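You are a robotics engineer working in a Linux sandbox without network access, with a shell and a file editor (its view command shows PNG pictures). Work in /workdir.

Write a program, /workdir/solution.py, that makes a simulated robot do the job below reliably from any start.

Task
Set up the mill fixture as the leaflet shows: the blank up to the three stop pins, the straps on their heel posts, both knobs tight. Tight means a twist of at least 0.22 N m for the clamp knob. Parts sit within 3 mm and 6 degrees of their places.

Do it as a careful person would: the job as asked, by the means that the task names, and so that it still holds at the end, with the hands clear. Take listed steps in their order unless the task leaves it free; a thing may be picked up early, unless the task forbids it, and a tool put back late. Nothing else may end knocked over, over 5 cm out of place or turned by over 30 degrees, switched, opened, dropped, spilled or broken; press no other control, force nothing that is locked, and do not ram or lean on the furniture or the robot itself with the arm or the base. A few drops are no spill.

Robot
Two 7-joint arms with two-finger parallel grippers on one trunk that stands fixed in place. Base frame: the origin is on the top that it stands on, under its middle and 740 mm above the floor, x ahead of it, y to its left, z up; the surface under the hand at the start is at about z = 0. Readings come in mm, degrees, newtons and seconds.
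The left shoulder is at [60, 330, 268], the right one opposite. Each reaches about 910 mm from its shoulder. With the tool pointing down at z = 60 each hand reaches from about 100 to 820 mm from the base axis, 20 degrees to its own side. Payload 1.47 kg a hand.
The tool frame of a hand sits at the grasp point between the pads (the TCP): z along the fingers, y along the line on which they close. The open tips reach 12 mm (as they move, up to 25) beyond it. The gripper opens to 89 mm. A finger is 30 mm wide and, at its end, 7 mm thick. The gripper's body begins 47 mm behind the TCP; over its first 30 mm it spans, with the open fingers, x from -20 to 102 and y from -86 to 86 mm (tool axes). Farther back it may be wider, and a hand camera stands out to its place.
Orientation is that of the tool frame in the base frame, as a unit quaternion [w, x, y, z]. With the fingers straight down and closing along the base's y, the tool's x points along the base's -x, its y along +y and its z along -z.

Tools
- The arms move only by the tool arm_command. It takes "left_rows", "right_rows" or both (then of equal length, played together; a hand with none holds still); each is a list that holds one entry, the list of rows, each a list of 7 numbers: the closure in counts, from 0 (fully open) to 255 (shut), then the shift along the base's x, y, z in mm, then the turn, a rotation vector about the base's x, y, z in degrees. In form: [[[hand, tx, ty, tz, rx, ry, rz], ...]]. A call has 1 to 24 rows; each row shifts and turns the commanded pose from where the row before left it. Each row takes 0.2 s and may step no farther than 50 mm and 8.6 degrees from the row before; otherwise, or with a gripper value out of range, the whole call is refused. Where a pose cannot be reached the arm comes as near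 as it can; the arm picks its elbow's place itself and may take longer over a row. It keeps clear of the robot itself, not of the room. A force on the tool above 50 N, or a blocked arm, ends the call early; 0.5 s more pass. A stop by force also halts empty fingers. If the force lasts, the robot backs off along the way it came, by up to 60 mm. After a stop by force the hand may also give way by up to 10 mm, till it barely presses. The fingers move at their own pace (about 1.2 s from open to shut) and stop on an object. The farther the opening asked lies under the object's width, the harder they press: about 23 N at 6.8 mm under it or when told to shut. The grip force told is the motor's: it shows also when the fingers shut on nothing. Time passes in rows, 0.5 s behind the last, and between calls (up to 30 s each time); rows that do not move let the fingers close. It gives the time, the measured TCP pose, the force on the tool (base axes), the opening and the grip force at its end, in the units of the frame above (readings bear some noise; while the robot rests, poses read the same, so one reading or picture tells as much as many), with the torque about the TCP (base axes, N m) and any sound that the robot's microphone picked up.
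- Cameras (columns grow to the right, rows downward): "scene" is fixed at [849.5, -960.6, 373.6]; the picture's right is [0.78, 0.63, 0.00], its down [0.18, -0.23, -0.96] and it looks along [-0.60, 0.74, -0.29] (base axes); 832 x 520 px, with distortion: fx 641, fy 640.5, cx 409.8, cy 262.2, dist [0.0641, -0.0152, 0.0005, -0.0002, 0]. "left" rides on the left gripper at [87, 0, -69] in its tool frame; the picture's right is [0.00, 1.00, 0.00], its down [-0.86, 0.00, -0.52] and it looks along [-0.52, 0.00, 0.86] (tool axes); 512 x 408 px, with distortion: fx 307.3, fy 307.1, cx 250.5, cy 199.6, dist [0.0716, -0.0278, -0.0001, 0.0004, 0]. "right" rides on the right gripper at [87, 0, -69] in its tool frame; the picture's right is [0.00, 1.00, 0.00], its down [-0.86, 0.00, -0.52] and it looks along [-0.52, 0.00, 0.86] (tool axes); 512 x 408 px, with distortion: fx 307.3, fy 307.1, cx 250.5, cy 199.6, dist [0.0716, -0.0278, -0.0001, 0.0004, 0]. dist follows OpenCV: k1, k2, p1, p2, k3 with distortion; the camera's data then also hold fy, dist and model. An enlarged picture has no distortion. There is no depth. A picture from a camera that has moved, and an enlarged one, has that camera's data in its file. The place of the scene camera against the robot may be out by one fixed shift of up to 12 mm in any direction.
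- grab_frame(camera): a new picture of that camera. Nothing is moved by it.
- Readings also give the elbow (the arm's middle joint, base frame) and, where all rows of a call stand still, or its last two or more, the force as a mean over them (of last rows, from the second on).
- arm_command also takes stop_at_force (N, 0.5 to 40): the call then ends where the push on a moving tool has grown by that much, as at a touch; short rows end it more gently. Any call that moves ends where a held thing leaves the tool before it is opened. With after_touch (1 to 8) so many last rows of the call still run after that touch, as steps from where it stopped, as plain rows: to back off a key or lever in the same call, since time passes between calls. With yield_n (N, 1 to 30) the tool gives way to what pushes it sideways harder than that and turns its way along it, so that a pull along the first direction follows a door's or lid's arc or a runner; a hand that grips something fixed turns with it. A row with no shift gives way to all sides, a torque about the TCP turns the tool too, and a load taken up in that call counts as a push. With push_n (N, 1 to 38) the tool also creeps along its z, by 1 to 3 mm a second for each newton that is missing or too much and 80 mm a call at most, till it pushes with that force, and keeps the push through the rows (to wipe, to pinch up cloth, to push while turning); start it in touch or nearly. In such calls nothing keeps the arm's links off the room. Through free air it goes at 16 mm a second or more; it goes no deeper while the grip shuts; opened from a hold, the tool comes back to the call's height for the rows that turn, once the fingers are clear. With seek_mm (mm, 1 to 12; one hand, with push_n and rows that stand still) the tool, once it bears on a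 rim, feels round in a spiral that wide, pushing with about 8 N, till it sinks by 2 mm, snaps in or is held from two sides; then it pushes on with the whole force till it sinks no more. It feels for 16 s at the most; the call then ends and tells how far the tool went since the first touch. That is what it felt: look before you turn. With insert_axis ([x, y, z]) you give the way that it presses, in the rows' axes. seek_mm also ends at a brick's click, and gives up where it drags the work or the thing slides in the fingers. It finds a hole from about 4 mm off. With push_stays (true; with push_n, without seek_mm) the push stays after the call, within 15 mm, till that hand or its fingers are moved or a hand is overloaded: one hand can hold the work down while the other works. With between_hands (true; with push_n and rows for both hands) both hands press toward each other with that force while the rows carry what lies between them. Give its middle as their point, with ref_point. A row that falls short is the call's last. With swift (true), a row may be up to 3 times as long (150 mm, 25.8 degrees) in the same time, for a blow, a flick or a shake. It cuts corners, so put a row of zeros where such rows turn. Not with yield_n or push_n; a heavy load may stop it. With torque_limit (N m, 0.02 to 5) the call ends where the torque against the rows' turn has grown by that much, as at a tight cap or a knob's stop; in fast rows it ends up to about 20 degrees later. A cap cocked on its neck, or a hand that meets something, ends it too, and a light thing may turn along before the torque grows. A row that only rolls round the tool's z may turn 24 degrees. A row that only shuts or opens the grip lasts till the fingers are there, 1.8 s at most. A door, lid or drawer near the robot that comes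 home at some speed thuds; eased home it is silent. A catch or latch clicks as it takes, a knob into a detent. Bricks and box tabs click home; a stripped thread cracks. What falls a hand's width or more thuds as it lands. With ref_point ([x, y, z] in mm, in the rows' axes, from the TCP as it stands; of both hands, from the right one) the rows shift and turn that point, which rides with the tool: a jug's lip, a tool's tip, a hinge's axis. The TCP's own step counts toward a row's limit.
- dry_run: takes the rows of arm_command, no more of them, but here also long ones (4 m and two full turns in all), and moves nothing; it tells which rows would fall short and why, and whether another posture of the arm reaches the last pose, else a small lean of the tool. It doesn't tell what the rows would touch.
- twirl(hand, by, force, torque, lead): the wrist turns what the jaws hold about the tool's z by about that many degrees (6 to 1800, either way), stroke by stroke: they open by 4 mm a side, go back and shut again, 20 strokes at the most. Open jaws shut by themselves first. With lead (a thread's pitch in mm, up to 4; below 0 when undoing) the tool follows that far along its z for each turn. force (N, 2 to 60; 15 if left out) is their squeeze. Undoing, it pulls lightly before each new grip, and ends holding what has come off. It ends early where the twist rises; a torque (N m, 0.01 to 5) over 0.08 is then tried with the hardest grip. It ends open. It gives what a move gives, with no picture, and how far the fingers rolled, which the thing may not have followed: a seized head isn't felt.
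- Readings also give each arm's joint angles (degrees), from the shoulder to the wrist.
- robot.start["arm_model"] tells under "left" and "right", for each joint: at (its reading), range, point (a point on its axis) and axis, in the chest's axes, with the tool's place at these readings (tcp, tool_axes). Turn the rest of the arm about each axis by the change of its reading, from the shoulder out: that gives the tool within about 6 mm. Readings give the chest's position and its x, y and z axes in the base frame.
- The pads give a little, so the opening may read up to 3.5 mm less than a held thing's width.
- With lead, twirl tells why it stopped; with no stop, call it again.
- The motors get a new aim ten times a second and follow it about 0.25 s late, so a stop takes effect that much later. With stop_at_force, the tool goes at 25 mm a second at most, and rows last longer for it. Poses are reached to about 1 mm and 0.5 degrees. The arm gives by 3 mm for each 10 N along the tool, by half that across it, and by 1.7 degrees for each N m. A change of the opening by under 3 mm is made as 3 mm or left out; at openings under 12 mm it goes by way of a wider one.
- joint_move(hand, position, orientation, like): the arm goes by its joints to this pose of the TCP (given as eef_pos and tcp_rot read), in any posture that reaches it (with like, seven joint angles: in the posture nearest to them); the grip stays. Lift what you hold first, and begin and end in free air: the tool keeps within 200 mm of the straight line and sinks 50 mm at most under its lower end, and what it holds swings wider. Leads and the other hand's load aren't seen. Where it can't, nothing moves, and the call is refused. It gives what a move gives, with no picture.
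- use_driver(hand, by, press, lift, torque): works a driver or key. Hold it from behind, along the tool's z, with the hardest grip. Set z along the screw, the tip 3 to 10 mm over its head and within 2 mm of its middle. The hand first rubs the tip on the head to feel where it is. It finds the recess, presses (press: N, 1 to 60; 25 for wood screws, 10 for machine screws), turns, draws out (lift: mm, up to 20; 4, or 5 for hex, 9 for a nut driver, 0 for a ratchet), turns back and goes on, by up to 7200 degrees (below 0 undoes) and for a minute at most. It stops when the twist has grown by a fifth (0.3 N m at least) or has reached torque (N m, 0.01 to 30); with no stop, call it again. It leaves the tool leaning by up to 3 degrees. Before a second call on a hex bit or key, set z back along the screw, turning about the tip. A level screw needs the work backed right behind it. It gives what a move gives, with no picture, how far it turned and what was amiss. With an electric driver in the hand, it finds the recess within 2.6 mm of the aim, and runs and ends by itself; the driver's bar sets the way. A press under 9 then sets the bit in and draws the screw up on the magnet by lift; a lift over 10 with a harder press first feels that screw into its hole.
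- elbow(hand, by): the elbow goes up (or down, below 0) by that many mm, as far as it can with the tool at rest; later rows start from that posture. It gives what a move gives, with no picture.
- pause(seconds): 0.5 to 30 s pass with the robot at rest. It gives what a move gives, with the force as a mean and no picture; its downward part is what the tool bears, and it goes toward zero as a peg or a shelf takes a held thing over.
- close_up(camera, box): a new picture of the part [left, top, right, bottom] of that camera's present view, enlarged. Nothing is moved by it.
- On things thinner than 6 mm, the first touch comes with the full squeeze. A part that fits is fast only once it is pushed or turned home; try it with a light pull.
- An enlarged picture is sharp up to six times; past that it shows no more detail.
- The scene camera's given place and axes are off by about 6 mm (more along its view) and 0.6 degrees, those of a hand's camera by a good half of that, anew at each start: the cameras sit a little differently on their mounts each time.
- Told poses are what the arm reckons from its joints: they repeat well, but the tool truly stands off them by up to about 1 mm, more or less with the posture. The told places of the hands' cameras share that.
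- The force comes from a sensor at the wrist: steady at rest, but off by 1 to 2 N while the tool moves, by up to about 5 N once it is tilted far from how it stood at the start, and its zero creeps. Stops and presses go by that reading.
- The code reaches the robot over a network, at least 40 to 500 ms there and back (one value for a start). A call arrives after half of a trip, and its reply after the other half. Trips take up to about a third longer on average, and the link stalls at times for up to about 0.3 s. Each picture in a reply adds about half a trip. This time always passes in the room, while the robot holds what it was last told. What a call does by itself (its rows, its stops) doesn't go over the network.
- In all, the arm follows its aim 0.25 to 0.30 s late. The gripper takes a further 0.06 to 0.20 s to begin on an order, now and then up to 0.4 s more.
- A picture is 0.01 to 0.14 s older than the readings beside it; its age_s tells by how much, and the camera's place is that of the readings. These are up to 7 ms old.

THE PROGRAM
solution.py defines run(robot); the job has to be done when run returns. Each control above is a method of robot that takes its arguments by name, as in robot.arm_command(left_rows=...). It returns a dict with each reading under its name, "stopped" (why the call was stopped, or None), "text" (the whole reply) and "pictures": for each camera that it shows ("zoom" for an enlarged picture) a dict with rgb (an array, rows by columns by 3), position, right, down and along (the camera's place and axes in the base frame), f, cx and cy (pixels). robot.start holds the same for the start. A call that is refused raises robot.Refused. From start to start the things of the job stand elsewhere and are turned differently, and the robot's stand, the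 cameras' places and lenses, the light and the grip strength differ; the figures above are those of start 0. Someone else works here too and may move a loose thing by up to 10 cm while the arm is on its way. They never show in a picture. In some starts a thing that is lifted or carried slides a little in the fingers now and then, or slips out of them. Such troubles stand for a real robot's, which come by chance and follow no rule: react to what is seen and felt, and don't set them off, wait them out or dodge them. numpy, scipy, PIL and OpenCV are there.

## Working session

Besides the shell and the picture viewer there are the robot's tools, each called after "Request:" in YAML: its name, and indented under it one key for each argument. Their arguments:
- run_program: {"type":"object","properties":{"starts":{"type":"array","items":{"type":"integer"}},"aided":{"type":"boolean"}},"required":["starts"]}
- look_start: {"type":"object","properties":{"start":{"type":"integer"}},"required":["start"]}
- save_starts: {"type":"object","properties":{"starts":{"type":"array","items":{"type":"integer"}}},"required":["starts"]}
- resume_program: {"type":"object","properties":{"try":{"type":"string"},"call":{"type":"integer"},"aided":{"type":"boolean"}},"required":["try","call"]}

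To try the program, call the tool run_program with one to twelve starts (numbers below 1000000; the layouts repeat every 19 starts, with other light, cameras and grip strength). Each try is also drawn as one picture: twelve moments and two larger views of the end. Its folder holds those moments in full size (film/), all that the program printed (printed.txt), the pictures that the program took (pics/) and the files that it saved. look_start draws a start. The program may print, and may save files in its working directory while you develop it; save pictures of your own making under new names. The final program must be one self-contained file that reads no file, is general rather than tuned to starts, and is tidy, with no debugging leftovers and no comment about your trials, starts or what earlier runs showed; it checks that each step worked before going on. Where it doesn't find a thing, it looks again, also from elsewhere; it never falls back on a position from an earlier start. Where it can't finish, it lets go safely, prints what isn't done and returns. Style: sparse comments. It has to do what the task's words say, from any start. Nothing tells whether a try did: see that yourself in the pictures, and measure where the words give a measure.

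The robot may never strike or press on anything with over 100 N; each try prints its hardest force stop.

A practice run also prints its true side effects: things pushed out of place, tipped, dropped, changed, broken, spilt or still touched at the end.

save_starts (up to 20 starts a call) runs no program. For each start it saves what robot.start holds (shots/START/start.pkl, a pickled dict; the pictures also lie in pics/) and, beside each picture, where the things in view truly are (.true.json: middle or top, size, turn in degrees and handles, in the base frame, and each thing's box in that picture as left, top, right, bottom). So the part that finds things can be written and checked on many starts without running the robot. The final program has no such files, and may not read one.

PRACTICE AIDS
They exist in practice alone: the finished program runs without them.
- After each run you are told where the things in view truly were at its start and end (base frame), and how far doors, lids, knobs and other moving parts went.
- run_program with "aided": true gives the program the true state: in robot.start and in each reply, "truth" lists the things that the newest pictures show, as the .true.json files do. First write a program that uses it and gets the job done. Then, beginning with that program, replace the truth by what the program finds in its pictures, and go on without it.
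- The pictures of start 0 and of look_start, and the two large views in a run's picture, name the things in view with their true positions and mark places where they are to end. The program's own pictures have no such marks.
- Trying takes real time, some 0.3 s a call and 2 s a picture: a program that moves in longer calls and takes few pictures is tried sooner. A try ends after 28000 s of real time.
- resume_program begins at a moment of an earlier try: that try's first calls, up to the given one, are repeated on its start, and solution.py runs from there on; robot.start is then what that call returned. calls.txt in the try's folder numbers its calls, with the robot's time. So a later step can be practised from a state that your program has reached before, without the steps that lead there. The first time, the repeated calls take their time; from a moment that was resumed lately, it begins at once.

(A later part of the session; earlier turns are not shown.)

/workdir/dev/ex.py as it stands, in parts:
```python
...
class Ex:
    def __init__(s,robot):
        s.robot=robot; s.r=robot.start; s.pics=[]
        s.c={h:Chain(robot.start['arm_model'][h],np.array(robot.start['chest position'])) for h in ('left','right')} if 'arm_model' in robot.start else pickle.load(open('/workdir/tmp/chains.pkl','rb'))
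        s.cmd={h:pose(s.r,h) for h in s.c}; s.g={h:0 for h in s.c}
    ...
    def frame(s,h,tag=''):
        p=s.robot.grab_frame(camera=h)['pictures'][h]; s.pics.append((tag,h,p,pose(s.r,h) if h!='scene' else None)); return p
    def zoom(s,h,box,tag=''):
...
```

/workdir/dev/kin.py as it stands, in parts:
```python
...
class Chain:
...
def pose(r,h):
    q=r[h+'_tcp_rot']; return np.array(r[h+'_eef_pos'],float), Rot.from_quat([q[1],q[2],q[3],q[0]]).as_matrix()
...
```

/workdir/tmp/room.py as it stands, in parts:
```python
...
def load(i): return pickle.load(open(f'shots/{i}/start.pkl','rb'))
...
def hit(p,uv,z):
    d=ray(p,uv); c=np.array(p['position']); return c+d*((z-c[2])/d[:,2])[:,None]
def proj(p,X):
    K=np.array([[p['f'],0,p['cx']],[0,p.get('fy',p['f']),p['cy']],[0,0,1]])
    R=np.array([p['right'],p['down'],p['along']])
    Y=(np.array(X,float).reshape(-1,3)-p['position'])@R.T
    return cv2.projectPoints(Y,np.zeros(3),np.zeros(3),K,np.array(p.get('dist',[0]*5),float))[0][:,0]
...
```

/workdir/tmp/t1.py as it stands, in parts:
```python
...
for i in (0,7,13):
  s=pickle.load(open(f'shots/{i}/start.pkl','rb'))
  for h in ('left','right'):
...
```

View /workdir/tmp/m.png

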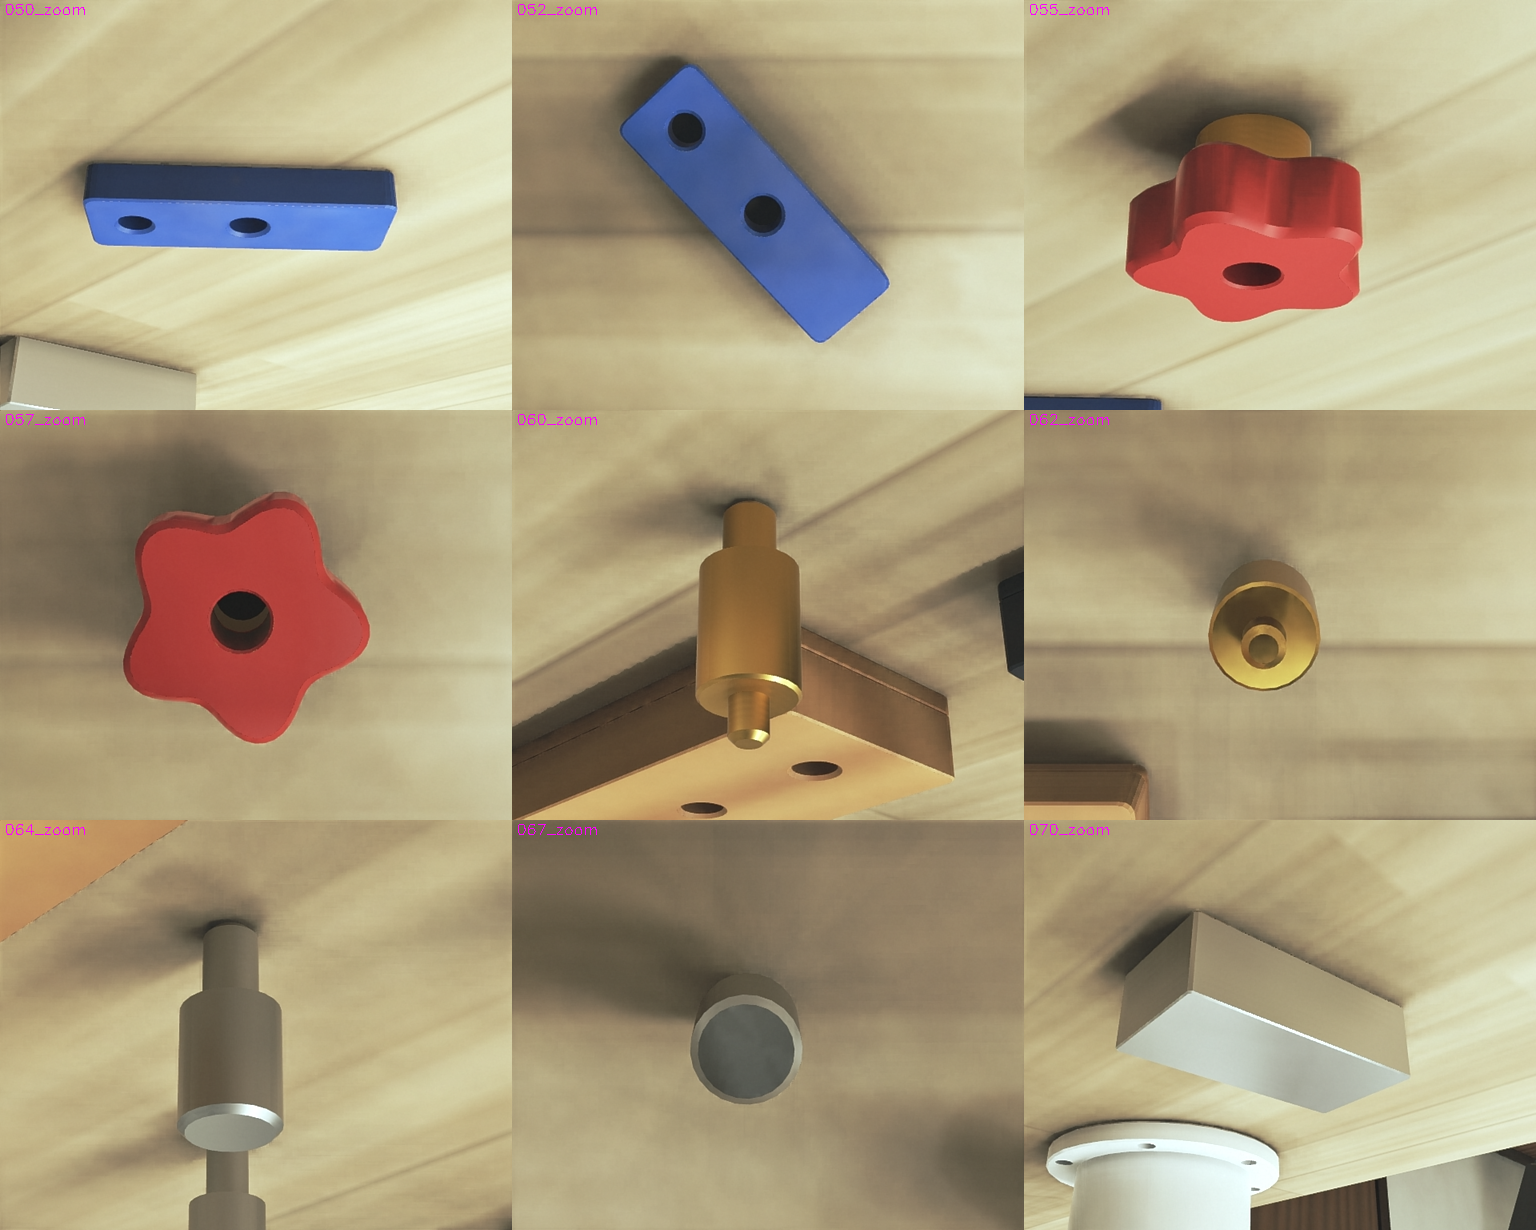

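View /workdir/tmp/m2.png

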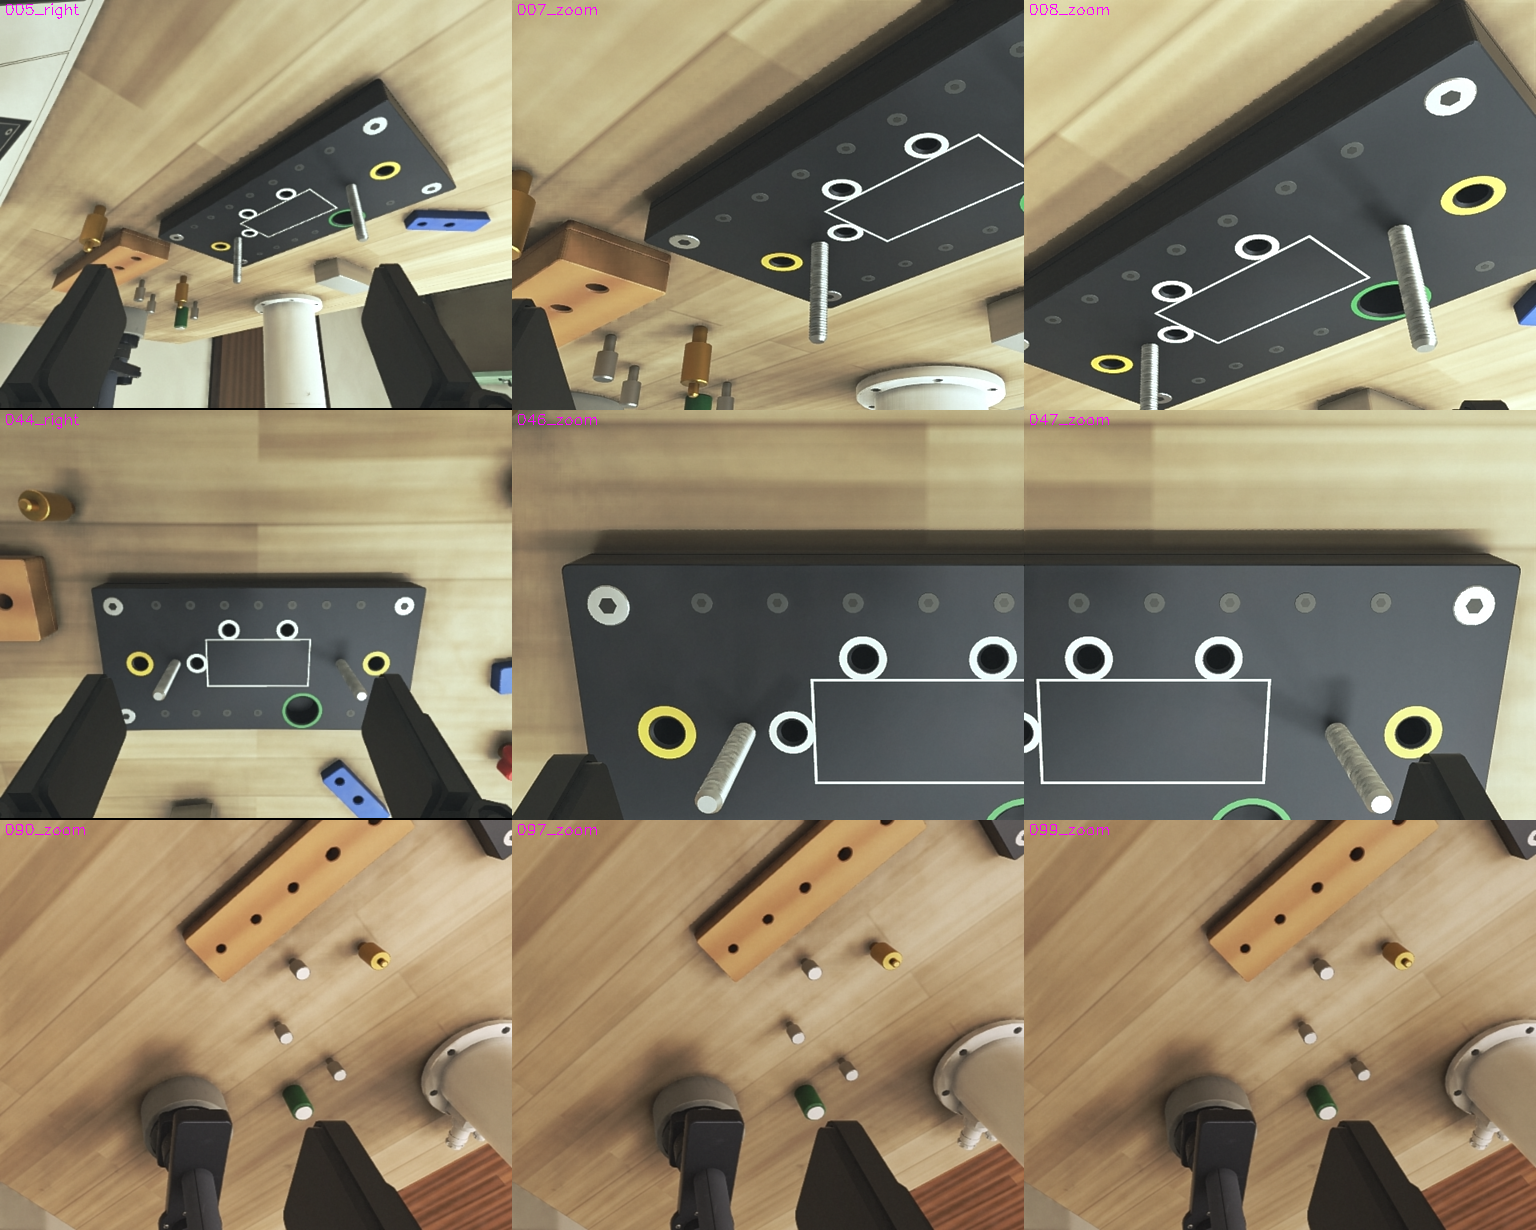

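```bash
cd /workdir; cat > tmp/geo.py <<'E'
import sys; sys.path.insert(0,'dev'); sys.path.insert(0,'tmp')
from kin import *
from room import ray,hit,proj
import pickle
from scipy.optimize import least_squares
np.set_printoptions(precision=2,suppress=True,linewidth=170)
P=pickle.load(open('runs/005_start0/pics.pkl','rb'))
for t,h,p,(tp,tR) in P[:6]:
    print(h,tR.T@(p['position']-tp),(np.array([p['right'],p['down'],p['along']])@tR).round(4).tolist(),p['f'],p['cx'],p['cy'])
pl=[x for x in P if x[0]=='plate' and 'dist' not in x[2]]
# ring blobs
def rings(p):
    im=p['rgb']; g=im.max(2)
    m=(g>125).astype(np.uint8)
    cs,hi=cv2.findContours(m,cv2.RETR_CCOMP,cv2.CHAIN_APPROX_NONE)
    out=[]
    for c,hh in zip(cs,hi[0]):
        if hh[3]<0 and hh[2]>=0 and 25<len(c)<400:
            (x,y),(a,b),t=cv2.fitEllipse(c)
            if abs(cv2.contourArea(c)/(np.pi*(a)*(b)/4)-1)<0.02: out.append(c[:,0].astype(float))
    return out
def circ(W):
    A=np.c_[2*W[:,:2],np.ones(len(W))]; s=np.linalg.lstsq(A,(W[:,:2]**2).sum(1),rcond=None)[0]
    return s[:2],np.sqrt(s[2]+s[0]**2+s[1]**2)
obs=[];cl=[]
for k,(t,h,p,tp) in enumerate(pl):
    for c in rings(p):
        m,r=circ(hit(p,c,20))
        if r<5 or r>20: continue
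        uv=proj(p,[*m,20])[0]
        j=[i for i,q in enumerate(cl) if np.linalg.norm(q-m)<11]
        if not j: cl.append(m); j=[len(cl)-1]
        obs.append((k,j[0],uv,r))
cnt=np.bincount([o[1] for o in obs]); print(cnt)
keep=[i for i in range(len(cl)) if cnt[i]>=5]; obs=[o for o in obs if o[1] in keep]
def corr(p,tp,x):
    q=dict(p); R=np.array([p['right'],p['down'],p['along']]).T@Rot.from_rotvec(np.radians(x[3:6])).as_matrix()
    q['position']=p['position']+tp[1]@x[:3]; q['right'],q['down'],q['along']=R.T; return q
def res(x):
    X=x[6:].reshape(-1,3); r=[]
    for k,j,uv,_ in obs:
        q=corr(pl[k][2],pl[k][3],x); r.append((proj(q,X[keep.index(j)])[0]-uv)/q['f']*250)
    return np.r_[np.ravel(r),x[:3]/30,x[3:6]/5]
s=least_squares(res,np.r_[np.zeros(6),np.ravel([[*cl[i],20] for i in keep])],loss='soft_l1',f_scale=.3)
print(s.x[:6],np.std(s.fun)); X=s.x[6:].reshape(-1,3)
rad=[np.median([o[3] for o in obs if o[1]==j]) for j in keep]
for a,r in zip(X,rad): print(a,round(r,2))
for k in range(len(pl)):
    e=s.fun[:-6].reshape(-1,2)[[o[0]==k for o in obs]]
    if len(e): print(k,len(e),e.mean(0),e.std(0))
pickle.dump((s.x,X),open('tmp/geo.pkl','wb'))
E
python3 tmp/geo.py
```

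```text
right [ 85.74  -0.3  -69.82] [[0.0006, 1.0, 0.0005], [-0.8571, 0.0008, -0.5152], [-0.5152, -0.0001, 0.8571]] 307.3 250.5 199.6
right [ 85.56  -0.1  -69.73] [[0.0002, 1.0, 0.0006], [-0.8573, 0.0005, -0.5148], [-0.5148, -0.0004, 0.8573]] 316.1 250.9 200.4
right [ 85.52  -0.1  -69.82] [[0.0001, 1.0, 0.0007], [-0.8574, 0.0005, -0.5147], [-0.5147, -0.0005, 0.8574]] 681.4 335.9 158.1
right [ 85.52  -0.   -69.82] [[0.0001, 1.0, 0.0007], [-0.8574, 0.0004, -0.5147], [-0.5147, -0.0005, 0.8574]] 684.9 154.2 259.5
right [ 86.77   0.67 -69.04] [[-0.0005, 1.0, 0.0019], [-0.8551, 0.0006, -0.5185], [-0.5185, -0.0019, 0.8551]] 307.3 250.5 199.6
right [ 86.77   0.67 -69.04] [[-0.0001, 1.0, 0.0018], [-0.855, 0.0009, -0.5185], [-0.5185, -0.0016, 0.855]] 316.1 250.9 200.4
[ 4 13 15 12 13  7  6]
[ 1.17  2.18  1.41 -0.16  0.17 -0.04] 0.14618714389852103
[ 479.87 -354.77   20.1 ] 10.16
[ 523.04 -332.86   20.05] 6.91
[ 350.44 -225.77   20.42] 10.08
[ 372.35 -182.64   20.27] 6.71
[ 410.98 -345.66   19.99] 16.0
[ 307.23 -248.15   20.13] 6.73
0 2 [ 0.05 -0.1 ] [0.   0.06]
1 2 [ 0.05 -0.18] [0.02 0.08]
2 3 [-0.05 -0.12] [0.04 0.02]
3 3 [0.12 0.17] [0.11 0.07]
4 2 [-0.12 -0.14] [0.02 0.01]
5 1 [-0.16  0.04] [0. 0.]
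6 4 [0.08 0.23] [0.03 0.01]
7 1 [-0.    0.09] [0. 0.]
8 1 [-0.05  0.09] [0. 0.]
9 4 [0.39 0.09] [0.04 0.09]
10 4 [ 0.2  -0.02] [0.03 0.06]
11 3 [0.17 0.03] [0.01 0.04]
12 5 [-0.1   0.21] [0.04 0.04]
13 2 [-0.2   0.02] [0.03 0.  ]
14 3 [-0.14  0.03] [0.03 0.03]
15 6 [-0.07 -0.06] [0.07 0.1 ]
16 2 [-0.13 -0.04] [0.01 0.  ]
17 2 [-0.17 -0.15] [0.06 0.01]
18 4 [ 0.19 -0.04] [0.07 0.05]
19 2 [ 0.07 -0.13] [0.   0.01]
20 1 [0.05 0.08] [0. 0.]
21 5 [-0.05 -0.03] [0.04 0.08]
22 2 [-0.25 -0.1 ] [0.   0.05]
23 2 [-0.16 -0.19] [0.04 0.09]
```

```bash
cd /workdir; cat > tmp/geo2.py <<'E'
exec(open('tmp/geo.py').read().split('# ring blobs')[0].replace("for t,h,p,(tp,tR) in P[:6]","for t,h,p,(tp,tR) in []"))
for i in range(19):
    s=pickle.load(open(f'shots/{i}/start.pkl','rb'))
    o=[]
    for h in ('left','right'):
        p=s['pictures'][h]; c=Chain(s['arm_model'][h],np.array(s['chest position'])); tp=pose(s,h)[0]; tR=c.frame
        M=np.array([p['right'],p['down'],p['along']])@tR
        o+=[tR.T@(p['position']-tp),M[2]*100,round(M[0,0]*100,2),p['f'],p['cx'],p['cy']]
    print(i,*o)
x,X=pickle.load(open('tmp/geo.pkl','rb'))
def corr(p,tp,x):
    q=dict(p); R=np.array([p['right'],p['down'],p['along']]).T@Rot.from_rotvec(np.radians(x[3:6])).as_matrix()
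    q['position']=p['position']+tp[1]@x[:3]; q['right'],q['down'],q['along']=R.T; return q
C=(X[0]+X[2])/2; u=X[0]-X[2]; u[2]=0; u/=np.linalg.norm(u); v=np.array([-u[1],u[0],0]); C[2]=0
for a in X: print((a-C)@u,(a-C)@v,a[2])
pl=[x_ for x_ in P if x_[0]=='plate']
S=6
def rect(e,z):
    q=corr(e[2],e[3],x)
    gu,gv=np.meshgrid(np.arange(-130*S,130*S)/S,np.arange(70*S,-70*S,-1)/S)
    uv=proj(q,C+gu.reshape(-1,1)*u+gv.reshape(-1,1)*v+[0,0,z]).reshape(*gu.shape,2).astype(np.float32)
    return cv2.remap(q['rgb'][:,:,::-1],uv[...,0],uv[...,1],cv2.INTER_CUBIC)
a=rect(pl[-2],20.1);b=rect(pl[-1],20.1); im=a.copy(); im[:,130*S:]=b[:,130*S:]
g=im.max(2); m=(g>170).astype(np.uint8)
cs,hi=cv2.findContours(m,cv2.RETR_CCOMP,cv2.CHAIN_APPROX_NONE)
for c,hh in zip(cs,hi[0]):
    if hh[3]>=0 and len(c)>60:
        (cx,cy),(w,h),t=cv2.minAreaRect(c); print('hole',round(cx/S-130,2),round(70-cy/S,2),round(w/S,2),round(h/S,2),round(t))
for k in range(-130,131,10): cv2.line(im,((k+130)*S,0),((k+130)*S,10),(0,0,255)); cv2.putText(im,str(k),((k+130)*S-10,25),0,.4,(0,0,255))
for k in range(-70,71,10): cv2.line(im,(0,(70-k)*S),(10,(70-k)*S),(0,0,255)); cv2.putText(im,str(k),(12,(70-k)*S+4),0,.4,(0,0,255))
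cv2.imwrite('tmp/m.png',im)
# stud tops
def tri(l):
    A=np.zeros((3,3));b=np.zeros(3)
    for q,uv in l:
        d=ray(q,[uv])[0]; d/=np.linalg.norm(d); M=np.eye(3)-np.outer(d,d); A+=M;b+=M@q['position']
    return np.linalg.solve(A,b)
Q=[corr(e[2],e[3],x) for e in pl]
for l in ([(Q[2],[818-512,340]),(Q[-2],[707-512,804-410])],[(Q[3],[1426-1024,348]),(Q[-1],[1381-1024,804-410])]):
    a=tri(l); print('stud',(a-C)@u,(a-C)@v,a[2])
E
python3 tmp/geo2.py
```

```text
0 [ 86.63   0.24 -69.57] [-51.63   0.07  85.64] 0.0 307.3 250.5 199.6 [ 87.74   0.56 -69.18] [-51.64   0.04  85.63] -0.02 307.3 250.5 199.6
1 [ 86.8   -0.12 -69.22] [-51.69   0.16  85.6 ] 0.14 307.3 250.5 199.6 [ 87.01  -0.69 -69.09] [-51.72   0.13  85.59] 0.12 307.3 250.5 199.6
2 [ 86.45  -0.05 -69.36] [-51.7    0.17  85.59] 0.18 307.3 250.5 199.6 [ 85.91   0.29 -68.89] [-51.72   0.18  85.58] 0.17 307.3 250.5 199.6
3 [ 86.36   0.09 -69.63] [-51.69  -0.16  85.61] -0.07 307.3 250.5 199.6 [ 86.79   0.8  -68.91] [-51.69  -0.14  85.61] -0.11 307.3 250.5 199.6
4 [ 86.72   0.16 -69.4 ] [-51.8    0.    85.54] -0.08 307.3 250.5 199.6 [ 87.65   0.56 -68.83] [-51.79  -0.01  85.54] -0.07 307.3 250.5 199.6
5 [ 86.32   0.22 -69.5 ] [-51.68  -0.02  85.61] 0.01 307.3 250.5 199.6 [ 86.98   0.74 -68.89] [-51.68  -0.02  85.61] 0.03 307.3 250.5 199.6
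6 [ 86.88  -0.09 -69.33] [-51.85   0.05  85.51] 0.06 307.3 250.5 199.6 [ 86.61  -0.59 -68.98] [-51.84   0.04  85.51] 0.02 307.3 250.5 199.6
7 [ 87.17   0.15 -69.54] [-51.84  -0.13  85.52] -0.1 307.3 250.5 199.6 [ 87.19  -0.95 -69.12] [-51.81  -0.14  85.53] -0.12 307.3 250.5 199.6
8 [ 86.52   0.   -69.17] [-51.79   0.    85.55] -0.07 307.3 250.5 199.6 [ 87.59  -0.04 -69.02] [-51.79   0.03  85.54] -0.07 307.3 250.5 199.6
9 [ 86.57  -0.27 -69.43] [-51.46   0.    85.75] -0.04 307.3 250.5 199.6 [ 86.3    0.45 -69.2 ] [-51.44   0.02  85.75] -0.03 307.3 250.5 199.6
10 [ 86.61   0.54 -69.36] [-51.67  -0.08  85.62] -0.1 307.3 250.5 199.6 [ 87.43   0.21 -68.77] [-51.68  -0.08  85.61] -0.09 307.3 250.5 199.6
11 [ 86.82   0.05 -69.47] [-51.78  -0.08  85.55] -0.11 307.3 250.5 199.6 [ 87.18  -0.42 -69.13] [-51.79  -0.07  85.55] -0.09 307.3 250.5 199.6
12 [ 86.88   0.39 -69.6 ] [-51.64   0.16  85.63] -0.01 307.3 250.5 199.6 [ 87.19   0.14 -69.11] [-51.64   0.12  85.64] -0.03 307.3 250.5 199.6
13 [ 86.8   -0.25 -69.5 ] [-51.74  -0.1   85.57] -0.1 307.3 250.5 199.6 [ 86.21  -0.32 -68.78] [-51.77  -0.08  85.56] -0.1 307.3 250.5 199.6
14 [ 86.59   0.2  -69.41] [-51.77  -0.08  85.57] -0.04 307.3 250.5 199.6 [ 86.14  -0.17 -68.88] [-51.75  -0.03  85.57] 0.0 307.3 250.5 199.6
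15 [ 86.9    0.05 -69.3 ] [-51.75  -0.06  85.57] -0.02 307.3 250.5 199.6 [ 87.57  -0.32 -69.01] [-51.76  -0.07  85.56] -0.05 307.3 250.5 199.6
16 [ 86.8    0.27 -69.27] [-51.77  -0.06  85.55] -0.02 307.3 250.5 199.6 [ 87.39  -0.83 -68.92] [-51.76  -0.04  85.56] 0.02 307.3 250.5 199.6
17 [ 86.57   0.1  -69.31] [-51.82  -0.02  85.53] 0.11 307.3 250.5 199.6 [ 86.02   0.48 -69.07] [-51.82  -0.02  85.53] 0.12 307.3 250.5 199.6
18 [ 87.03   0.37 -69.49] [-51.73  -0.01  85.58] -0.08 307.3 250.5 199.6 [ 87.48  -0.09 -68.73] [-51.71  -0.05  85.6 ] -0.1 307.3 250.5 199.6
91.36751839332189 -3.112493766192984e-14 20.100602858027944
106.4730550414661 45.9987942816228 20.053503279217537
-91.36751839332192 -2.4532493909988967e-14 20.417618653264892
-106.30067919397963 46.01558768477612 20.2677795239556
36.141771075792725 -42.17118039146534 19.99432147617239
-106.18027245914296 -46.35328756189015 20.130614115317677
hole -91.25 -0.25 13.2 13.2 45
hole 91.5 -0.33 13.0 13.0 0
hole -47.42 -0.25 11.08 11.08 45
hole 0.08 -0.25 78.83 38.83 0
hole 22.25 27.17 10.96 10.96 45
hole -22.0 27.17 11.0 11.0 0
hole -106.5 45.83 6.33 5.67 0
hole 106.75 45.92 5.83 5.17 0
stud -64.09142575165495 -0.35614179257819006 66.05136933514775
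stud 64.44939312234828 -0.3128305069768344 66.34971441722921
```

View /workdir/tmp/m.png

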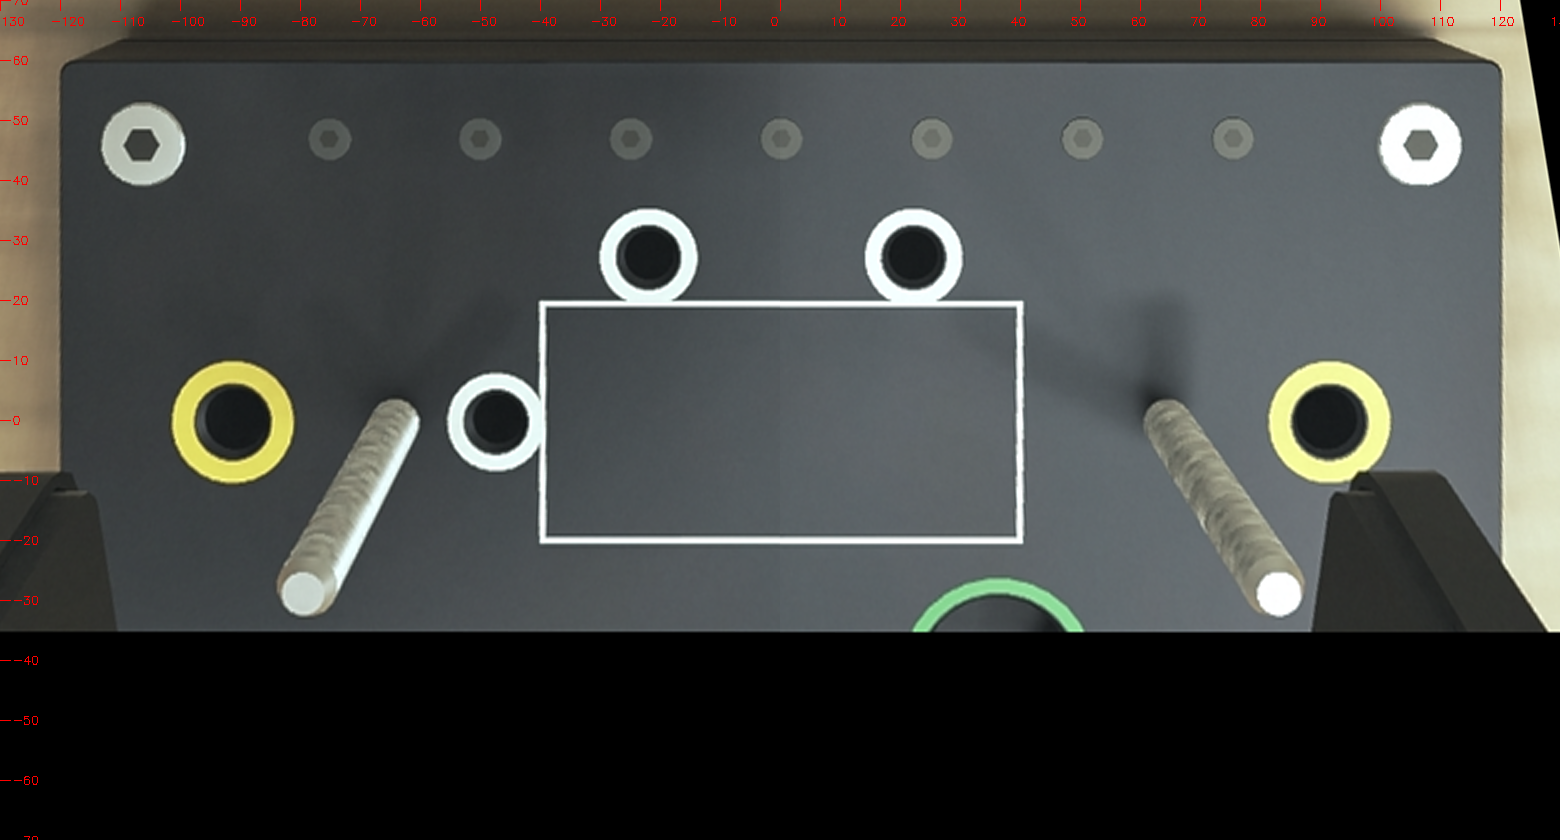

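```bash
cd /workdir; cat > tmp/geo3.py <<'E'
src=open('tmp/geo.py').read().replace("in P[:6]","in []").replace("pickle.dump","#")
a,b=src.split("# ring blobs")
exec(a)
M=np.array([[0,1,0],[-.8558,0,-.5173],[-.5173,0,.8558]])
for t,h,p,(tp,tR) in P:
    if 'dist' in p or t!='plate':
        R=np.array([p['right'],p['down'],p['along']]).T@M
        print(t,tp,p['position']-R@[86.8,0,-69.2]-tp, Rot.from_matrix(R@tR.T).as_rotvec(degrees=True))
import copy
pl0=copy.deepcopy(pl)
for k in (-1,0,0.5,1,2):
    pl=copy.deepcopy(pl0)
    for t,h,p,(tp,tR) in pl:
        R=np.array([p['right'],p['down'],p['along']]).T@M
        p['position']=p['position']+k*(tp+R@[86.8,0,-69.2]-p['position'])
    import io,contextlib
    with contextlib.redirect_stdout(io.StringIO()): exec(b)
    print(k,s.x[:6],np.std(s.fun),X[0])
E
python3 tmp/geo3.py
```

```text
plate [ 548.3 -254.8  138.1] [-0.63  0.28  0.74] [ 0.04 -0.14  0.02]
plate [ 491.7 -307.   163.1] [-0.44 -0.26 -0.01] [ 0.13 -0.02 -0.05]
plate [ 439.7 -302.5  173.4] [-0.77  0.28 -0.03] [0.14 0.05 0.1 ]
plate [ 491.8 -203.3  162.9] [-0.68  0.61 -0.23] [-0.06  0.04 -0.06]
plate [ 440.2 -207.6  173.1] [-0.81 -0.04  0.38] [ 0.04  0.01 -0.05]
plate [ 406.5 -288.7  173.7] [-0.64  0.59 -0.24] [0.01 0.13 0.13]
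plate [ 406.3 -221.2  173.2] [-0.37 -0.04 -0.28] [-0.05  0.09  0.07]
plate [ 438.4 -256.6  151.5] [-1.09  0.29 -0.34] [0.02 0.01 0.03]
strap [ 437.3 -454.8   80.8] [-0.62  0.15 -0.3 ] [ 0.1   0.04 -0.01]
strap [ 365.7 -469.5   96.4] [-0.5   0.37  0.  ] [0.   0.02 0.01]
knob [ 563.7 -516.4   87.7] [-0.59  0.49 -0.24] [-0.03  0.03 -0.06]
knob [ 491.5 -531.1  104.4] [-0.94 -0.04 -0.99] [-0.01  0.08  0.05]
post [ 456.1 -113.9   99.2] [-0.49  0.2  -0.04] [0.08 0.18 0.06]
post [ 383.9 -129.6  114.4] [-0.58  0.32 -0.23] [ 0.    0.04 -0.01]
pin [244.8 -94.2  91.7] [-0.47  0.24  0.16] [0.09 0.09 0.06]
pin [ 172.8 -109.3  107.9] [-0.69 -0.12 -0.32] [ 0.07  0.1  -0.03]
blank [ 292.5 -390.2   89.2] [-0.9   0.09 -0.15] [-0.08 -0.04 -0.02]
blank [ 292.5 -390.2   89.2] [-0.99  0.13 -0.09] [-0.11 -0.06  0.01]
grip [299.9 100.2 399.7] [-0.18  0.12  0.27] [0.03 0.09 0.06]
grip [300.  100.2 399.7] [-0.28  0.12  0.28] [0.03 0.1  0.06]
grip [300.  100.2 399.7] [-0.28  0.12  0.27] [0.03 0.09 0.06]
grip [300.  100.2 399.7] [-0.27  0.13  0.28] [0.04 0.1  0.06]
23 [ 5.01  2.13 -3.82 -0.26  0.19 -0.03] 0.32245204649613185 [ 480.14 -357.17   20.16]
23 [ 1.17  2.18  1.41 -0.16  0.17 -0.04] 0.14618714389852103 [ 479.87 -354.77   20.1 ]
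23 [-0.36  2.65  3.52 -0.13  0.06  0.15] 0.16698952065346226 [ 479.45 -353.96   20.21]
23 [-1.41  2.84  4.77 -0.08  0.02  0.19] 0.2626609122819141 [ 479.5  -353.49   20.17]
23 [-0.4   2.83  2.39  0.06  0.05 -0.03] 0.5290613769270427 [ 481.1  -354.75   19.52]
```

```bash
mkdir -p /workdir/src; cd /workdir; cat > src/10_geometry.py <<'E'
"""Sets up the mill fixture: stop pins, blank, heel posts, straps, knobs, height puck."""
from collections import namedtuple
from itertools import product

import cv2
import numpy as np
from scipy import ndimage
from scipy.optimize import least_squares
from scipy.spatial.transform import Rotation

X, Y, Z = np.eye(3)


class Trouble(Exception):
    """A step did not work out."""


# ---------------------------------------------------------------- geometry (mm, degrees, 4x4 poses)

def turn(axis, degrees):
    return Rotation.from_rotvec(np.multiply.outer(np.radians(degrees), axis)).as_matrix()


def pose(position=(0, 0, 0), frame=None):
    T = np.eye(4)
    T[:3, 3] = position
    if frame is not None:
        T[:3, :3] = frame
    return T


def spin(axis, degrees):
    return pose(frame=turn(axis, degrees))


def flat(x, y, yaw=0.0, z=0.0):
    return pose((x, y, z), turn(Z, yaw))


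def raised(T, height):
    return pose((0, 0, height)) @ T


def inverse(T):
    return np.linalg.inv(T)


def apply(T, points):
    return np.asarray(points, float) @ T[:3, :3].T + T[:3, 3]


def heading(T):
    return np.degrees(np.arctan2(T[1, 0], T[0, 0]))


def rotvec(frame):
    return Rotation.from_matrix(frame).as_rotvec(degrees=True)


def twist(six):
    return pose(six[:3], Rotation.from_rotvec(six[3:6], degrees=True).as_matrix())


def norm(v, **options):
    return np.linalg.norm(v, axis=-1, **options)


def apart(a, b):
    return norm(a[:2, 3] - b[:2, 3])


def lattice(*axes):
    return np.stack(np.meshgrid(*axes, indexing="ij"), -1).reshape(-1, len(axes)).astype(float)


class Solid:
    """A rectangle with round corners, drawn out along its z: a box or a cylinder."""

    def __init__(self, T, half, corner=0.0):
        self.T, self.half, self.corner = T, np.array(half, float), corner

    def at(self, T):
        return Solid(T @ self.T, self.half, self.corner)

    def distance(self, points):
        d = np.abs((points - self.T[:3, 3]) @ self.T[:3, :3]) - self.half
        a, b, up = d[..., 0] + self.corner, d[..., 1] + self.corner, d[..., 2]
        side = np.hypot(np.maximum(a, 0), np.maximum(b, 0)) + np.minimum(np.maximum(a, b), 0) - self.corner
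        return np.hypot(np.maximum(side, 0), np.maximum(up, 0)) + np.minimum(np.maximum(side, up), 0)

    def corners(self, grow=0.0):
        return apply(self.T, lattice(*[(-h, h) for h in self.half + grow]))


def block(x0, x1, y0, y1, z0, z1):
    low, high = np.array([x0, y0, z0], float), np.array([x1, y1, z1], float)
    return Solid(pose((low + high) / 2), np.abs(high - low) / 2)


def rod(a, b, radius):
    a, b = np.array(a, float), np.array(b, float)
    frame = Rotation.align_vectors([b - a], [Z])[0].as_matrix()
    return Solid(pose((a + b) / 2, frame), (radius, radius, norm(b - a) / 2), radius)


def nearest(solids, points):
    gap = np.full(points.shape[:-1], 1e3)
    for solid in solids:
        gap = np.minimum(gap, solid.distance(points))
    return gap


E
cat > src/20_robot.py <<'E'
# ---------------------------------------------------------------- the robot's body

OPEN = 88.8
TABLE = block(-2000, 2000, -2000, 2000, -500, 0)
TRUNK = [rod((0, 0, 0), (0, 0, 45), 44), rod((0, 0, 45), (0, 0, 80), 40), block(-98, 58, -32, 32, 68, 108),
         rod((0, 0, 90), (-205, 0, 900), 22)]
LENS = pose((86.8, 0, -69.2), np.array([[0, 1, 0], [-0.8558, 0, -0.5173], [-0.5173, 0, 0.8558]]).T)


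def tool_frame(yaw, tilt=0.0):
    """Fingers down; a positive tilt raises the camera's side."""
    return turn(Z, yaw) @ turn(Y, 180.0 + tilt)


def fingertip(width):
    """How far the tips reach beyond the TCP at this opening."""
    return np.sqrt(55.0 ** 2 - (width / 2 - 8.9) ** 2) - 30.0


def finger_solids(width):
    tip, w = fingertip(width), width / 2
    return [block(-15, 15, s * w, s * (w + thick), tip - far, tip - near) for s in (-1, 1)
            for thick, near, far in ((6.5, 0, 21), (12, 21, 42), (38, 42, 100))]


def hand_balls(width):
    """Rows of x, y, z and radius that cover the hand, in the tool's frame."""
    tip, w = fingertip(width), width / 2
    across = np.linspace(-15, 15, 5)
    groups = [(lattice(across, (-w - 7, -w, w, w + 7), (tip, tip - 9)), 0),
              (lattice((-11, 0, 11), (-w - 6, w + 6), (tip - 22, tip - 32)), 6.5),
              (lattice((-8, 8), (-w - 12, w + 12), (tip - 46,)), 12),
              (lattice((0,), (-w - 24, w + 24), (tip - 64,)), 23),
              (lattice((0,), (-26, 0, 26), (-76,)), 31),
              (lattice((0,), (-14, 14), (-110, -145, -180)), 45),
              (lattice((-46,), (0,), (-100, -120)), 26),
              (lattice((96,), (0,), (-84,)), 26), (lattice((62,), (0,), (-108,)), 18)]
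    return np.vstack([np.c_[points, np.full(len(points), radius)] for points, radius in groups])


class Chain:
    """Kinematics of one arm, for many postures at once."""

    def __init__(self, model, chest):
        self.at = np.array(model["at"], float)
        self.low, self.high = np.array(model["range"], float).T
        self.points = np.array(model["point"], float) + chest
        self.axes = np.array(model["axis"], float) / norm(model["axis"], keepdims=True)
        self.tcp = np.array(model["tcp"], float) + chest
        self.frame = Rotation.from_matrix(np.array(model["tool_axes"], float).T).as_matrix()
        self.shoulder = self.points[0]
        foot = self.shoulder * (1, 1, 0)
        self.column = [rod(foot, foot + 14 * Z, 66), rod(foot, foot + 200 * Z, 50),
                       rod(foot + 190 * Z, foot + 320 * Z, 66),
                       block(-95, 0, -25, 25, 0, 65).at(pose(foot))]

    def forward(self, q):
        q = np.atleast_2d(q)
        T = np.tile(np.eye(4), (len(q), 1, 1))
        R, t = T[:, :3, :3].copy(), np.zeros((len(q), 3))
        points, axes = np.empty((2, len(q), 7, 3))
        for j in range(7):
            axes[:, j], points[:, j] = R @ self.axes[j], R @ self.points[j] + t
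            R = R @ turn(self.axes[j], q[:, j] - self.at[j])
            t = points[:, j] - R @ self.points[j]
        T[:, :3, :3], T[:, :3, 3] = R @ self.frame, R @ self.tcp + t
        return T, points, axes

    def solve(self, goals, q, steps=25):
        """Joint angles near q for each goal, and which of them reach it well inside the joints' ranges."""
        q = np.array(q, float)
        weight = np.array([1, 1, 0.3, 1, 1, 1, 1])
        for _ in range(steps):
            T, points, axes = self.forward(q)
            miss = np.c_[(goals[:, :3, 3] - T[:, :3, 3]) / 300,
                         np.radians(rotvec(goals[:, :3, :3] @ T[:, :3, :3].transpose(0, 2, 1)))]
            Jt = np.concatenate([np.cross(axes, T[:, None, :3, 3] - points) / 300, axes], 2) * weight[:, None]
            step = (Jt @ np.linalg.solve(Jt.transpose(0, 2, 1) @ Jt + 5e-4 * np.eye(6), miss[..., None]))[..., 0]
            q += np.degrees(step * weight * np.minimum(1, 0.5 / (np.abs(step).max(1, keepdims=True) + 1e-9)))
            q[:, 6] = (q[:, 6] + 180) % 360 - 180
            q[:, :6] = np.clip(q[:, :6], self.low[:6], self.high[:6])
        inside = ((q > self.low + 7) & (q < self.high - 7)).all(1) & (q[:, 3] > 38)
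        return q, inside & (norm(miss) < 2e-3)

    def postures(self, goals):
        """All postures found for the goals: the goal's index and the joint angles."""
        wrist = goals[:, :3, 3] - 247 * goals[:, :3, 2] - self.shoulder
        bearing = np.degrees(np.arctan2(wrist[:, 1], wrist[:, 0])) * self.axes[0, 2]
        near = np.flatnonzero(norm(wrist[:, :2]) < 330)
        index = [np.flatnonzero(norm(wrist) < 730), near, near]
        seeds = [(0, 10, 0, 115, 0, 60, 0), (-25, -10, 0, 150, 120, -30, 0), (25, -10, 0, 150, -120, -30, 0)]
        q = np.vstack([np.add(seed, np.outer(bearing[i], np.eye(7)[0])) for seed, i in zip(seeds, index)])
        index = np.concatenate(index)
        if not len(index):
            return index, q
        q, reached = self.solve(goals[index], q)
        return index[reached], q[reached]

    def bones(self, q):
        """The links as lines with a radius: upper arm, elbow, forearm, wrist."""
        T, points, axes = self.forward(q)
        elbow, wrist = points[:, 3], points[:, 5]
        bend = wrist + axes[:, 4] * np.sum((elbow - wrist) * axes[:, 4], 1, keepdims=True) * 0.75
        neck = T[:, :3, 3] - 245 * T[:, :3, 2]
        return T, [(points[:, 1], elbow, 62), (elbow - 35 * axes[:, 3], elbow + 35 * axes[:, 3], 62),
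                   (elbow, bend, 58), (bend, wrist, 50),
                   (wrist - 25 * axes[:, 5], wrist + 25 * axes[:, 5], 46), (neck, neck + 40 * T[:, :3, 2], 46)]

    def solids(self, q):
        T, bones = self.bones(q)
        links = [Solid(s.T, s.half + (0, 0, 30), s.corner) for s in (rod(a[0], b[0], r) for a, b, r in bones)]
        return self.column + links + [block(-62, 116, -88, 88, -200, 25).at(T[0])]

    def clearance(self, q, balls, solids):
        """Least gap of each posture to the solids and to the arm itself."""
        T, bones = self.bones(q)
        hand = np.einsum("nij,kj->nki", T[:, :3, :3], balls[:, :3]) + T[:, None, :3, 3]
        gap = (nearest(solids + self.column, hand) - balls[:, 3]).min(1)
        for k, (a, b, radius) in enumerate(bones):
            line = a[:, None] + np.linspace(0, 1, 6 if k in (0, 3) else 2)[:, None] * (b - a)[:, None]
            gap = np.minimum(gap, nearest(solids + self.column * (k > 3), line).min(1) - radius)
            if k in (0, 3):
                along = np.einsum("nki,ni->nk", hand - a[:, None], b - a) / norm(b - a, keepdims=True) ** 2
                own = norm(hand - a[:, None] - np.clip(along, 0, 1)[..., None] * (b - a)[:, None]) - balls[:, 3]
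                gap = np.minimum(gap, own[:, balls[:, 2] > (-200 if k == 0 else -130)].min(1) - radius + 10)
        return gap

    def route(self, start, goal, balls, solids, margin=18.0):
        """Postures to pass on the way to the goal, or None."""
        ends = self.clearance(np.array([start, goal]), balls, solids)
        margin = min(margin, ends.min() - 1.5)

        def free(a, b, count):
            q = a[:, None] + np.linspace(0, 1, count)[:, None] * (b - a)[:, None]
            return self.clearance(q.reshape(-1, 7), balls, solids).reshape(len(a), -1).min(1) > margin

        if free(start[None], goal[None], 50)[0]:
            return [goal]
        random = np.random.default_rng(0)
        lift = np.array([0, -1, 0, -0.4, 0, 0.6, 0])
        for shares, spread in product(((0.5,), (0.1, 0.9)), (4, 12, 30, 50)):
            vias = start + np.multiply.outer(shares, goal - start) + lift * random.uniform(0, 2 * spread, (60, 1, 1))
            vias = np.clip(vias + random.normal(0, spread, vias.shape), self.low + 8, self.high - 8)
            vias[..., 3] = np.maximum(vias[..., 3], 45)
            paths = np.concatenate([np.tile(start, (60, 1, 1)), vias, np.tile(goal, (60, 1, 1))], 1)
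            paths = paths[np.argsort(norm(np.diff(paths, axis=1)[..., :6]).sum(1))]
            for leg in range(len(shares) + 1):
                paths = paths[free(paths[:, leg], paths[:, leg + 1], 10)] if len(paths) else paths
            for path in paths[:6]:
                if free(path[:-1], path[1:], 40).all():
                    return list(path[1:])
        return None


E
cat > tmp/t2.py <<'E'
exec(open('src/10_geometry.py').read()+open('src/20_robot.py').read())
import pickle,time
np.set_printoptions(precision=1,suppress=True,linewidth=170)
s=pickle.load(open('shots/0/start.pkl','rb'))
C={h:Chain(s['arm_model'][h],np.array(s['chest position'])) for h in ('left','right')}
c=C['right']
for q in ([0,-35,0,125,0,90,0],[0,-40,0,115,0,105,0],[0,-50,0,120,0,110,0],[0,-30,0,140,0,70,0]):
    T,b=c.bones(np.array(q,float)); print(q,T[0,:3,3],T[0,:3,2],b[0][1],c.clearance(np.array([q],float),hand_balls(OPEN),[TABLE]+TRUNK))
for h,sg in (('left',1),('right',-1)):
    t=time.time(); G=np.array([pose((300,150*sg,450),tool_frame(180,31))]); print(C[h].postures(G),time.time()-t)
for p in ([25,-126,45],[71,-158,42],[-125,21,35],[191,-376,45],[114,-464,35]):
    G=np.array([pose(p,tool_frame(y,t)) for y in range(0,360,15) for t in (0,-15,15,-28,30,45)])
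    for h in C:
        t=time.time(); i,q=C[h].postures(G); t1=time.time()-t
        if len(i)==0: print(p,h,'none'); continue
        g=C[h].clearance(q,hand_balls(40),[TABLE]+TRUNK+C['left' if h=='right' else 'right'].solids(np.array([0,-40,0,115,0,105,0.])))
        print(p,h,len(i),(g>3).sum(),round(t1,2),round(time.time()-t,2),[ (int(k//6*15),(0,-15,15,-28,30,45)[k%6]) for k in i[g>3]][:40])
E
python3 tmp/t2.py
```

```text
[0, -35, 0, 125, 0, 90, 0] [ 353.5 -330.2  368.9] [-0. -0. -1.] [[ -65.  -330.1  538.3]] [64.3]
[0, -40, 0, 115, 0, 105, 0] [ 298.7 -330.2  443. ] [-0. -0. -1.] [[ -88.  -330.1  526.3]] [64.2]
[0, -50, 0, 120, 0, 110, 0] [ 240.7 -330.2  439.8] [-0. -0. -1.] [[-130.6 -330.1  496.7]] [63.4]
[0, -30, 0, 140, 0, 70, 0] [ 383.3 -330.2  256.9] [-0. -0. -1.] [[ -40.9 -330.1  548.1]] [64.3]
(array([0, 0]), array([[  52.6,  -48.4,    2. ,  128.2,  -23.4,   81.6,   53.8],
       [  64.2,  -18.9,   -3.1,  102. ,  151.9,  -81.7, -118.5]])) 0.013996601104736328
(array([0, 0]), array([[  52.6,  -48.3,    2. ,  128.2,  -23.4,   81.6,   53.8],
       [  64.2,  -18.9,   -3.1,  102. ,  151.9,  -81.7, -118.6]])) 0.01300048828125
[25, -126, 45] left 145 66 0.04 0.07 [(0, 0), (0, 15), (0, 30), (0, 45), (15, 0), (15, 15), (15, 30), (15, 45), (30, 0), (30, -15), (30, 15), (30, 30), (30, 45), (45, 0), (45, -15), (45, -28), (45, 30), (60, 0), (60, -15), (60, -28), (75, 0), (75, -15), (90, 0), (90, -15), (105, 0), (105, -15), (120, 0), (120, -15), (135, 0), (135, -15), (135, -28), (150, 0), (150, -15), (150, -28), (165, 0), (165, -15), (165, -28), (180, 0), (180, -15), (180, -28)]
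[25, -126, 45] right 119 93 0.08 0.1 [(0, -28), (0, 45), (15, 30), (15, 45), (30, 30), (30, 45), (45, 15), (45, 30), (60, 15), (75, 15), (120, 15), (135, 15), (150, 15), (150, 30), (165, 15), (165, 30), (165, 45), (180, 30), (180, 45), (195, -28), (195, 45), (210, -28), (210, 45), (225, -15), (225, -28), (330, -15), (330, -28), (345, -15), (345, -28), (0, -15), (0, -28), (15, -15), (15, -28), (30, -15), (30, -28), (45, -15), (45, -28), (60, -15), (75, -15), (90, -15)]
[71, -158, 42] left 140 99 0.04 0.06 [(0, 0), (0, -15), (0, 15), (0, -28), (0, 30), (0, 45), (15, 0), (15, -15), (15, 15), (15, -28), (15, 30), (15, 45), (30, 0), (30, -15), (30, 15), (30, -28), (30, 30), (30, 45), (45, 0), (45, -15), (45, 15), (45, 30), (45, 45), (60, 0), (60, -15), (60, 15), (60, 30), (60, 45), (75, 0), (75, 15), (75, 45), (90, 15), (90, 30), (105, 0), (105, 15), (105, 30), (120, 0), (120, -15), (120, 15), (120, 30)]
[71, -158, 42] right 85 71 0.08 0.09 [(0, 45), (15, 30), (15, 45), (30, 30), (45, 30), (135, 30), (150, 30), (150, 45), (165, 45), (180, 45), (195, -28), (210, -28), (225, -28), (240, -28), (255, -28), (315, -28), (330, -28), (0, -15), (0, -28), (15, -15), (15, -28), (30, -15), (45, -15), (60, -15), (165, 15), (165, 30), (165, 45), (180, 15), (180, 30), (180, 45), (195, 15), (195, 30), (195, 45), (210, 15), (210, 30), (210, 45), (225, 15), (345, -15), (345, -28), (0, 15)]
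[-125, 21, 35] left 177 22 0.05 0.08 [(0, -15), (0, -28), (15, -28), (120, 45), (135, 30), (135, 45), (150, 15), (150, 30), (150, 45), (165, 30), (165, 45), (180, 30), (180, 45), (195, 30), (195, 45), (210, 45), (315, -28), (330, -15), (330, -28), (345, -15), (345, -28), (120, 45)]
[-125, 21, 35] right 160 11 0.05 0.08 [(0, -28), (15, -28), (150, 45), (165, 30), (165, 45), (180, 30), (180, 45), (195, 30), (195, 45), (210, 45), (345, -28)]
[191, -376, 45] left 79 28 0.03 0.05 [(15, 15), (30, 15), (30, 30), (30, 45), (45, 15), (45, 30), (45, 45), (60, 15), (60, 30), (60, 45), (75, 15), (75, 30), (75, 45), (90, 15), (90, 30), (90, 45), (105, 45), (195, -15), (195, -28), (210, -15), (210, -28), (225, -15), (225, -28), (240, -15), (240, -28), (255, -15), (255, -28), (270, -28)]
[191, -376, 45] right 65 59 0.08 0.1 [(30, 30), (60, 45), (120, -28), (135, -28), (150, -28), (165, -28), (180, -28), (195, -28), (255, 45), (270, 45), (300, 30), (15, 45), (30, 15), (30, 30), (30, 45), (45, 15), (45, 30), (45, 45), (60, 15), (60, 30), (60, 45), (75, 15), (75, 30), (75, 45), (90, 15), (90, 30), (90, 45), (105, 45), (150, 0), (165, 0), (180, 0), (210, -15), (225, -15), (240, -15), (255, -15), (270, -15), (60, -15), (75, -15), (90, -15), (105, -15)]
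[114, -464, 35] left 19 1 0.02 0.03 [(45, 45)]
[114, -464, 35] right 61 58 0.08 0.09 [(15, 45), (75, -28), (90, -28), (105, -28), (120, -28), (135, -28), (150, -28), (210, 45), (240, 30), (345, 30), (0, 15), (0, 30), (0, 45), (15, 15), (15, 30), (15, 45), (30, 15), (30, 30), (30, 45), (45, 15), (45, 30), (45, 45), (60, 45), (120, 0), (165, -15), (180, -15), (195, -15), (210, -15), (225, -15), (330, 30), (330, 45), (345, 15), (345, 30), (345, 45), (0, -15), (15, -15), (30, -15), (45, -15), (60, -15), (105, 0)]
```

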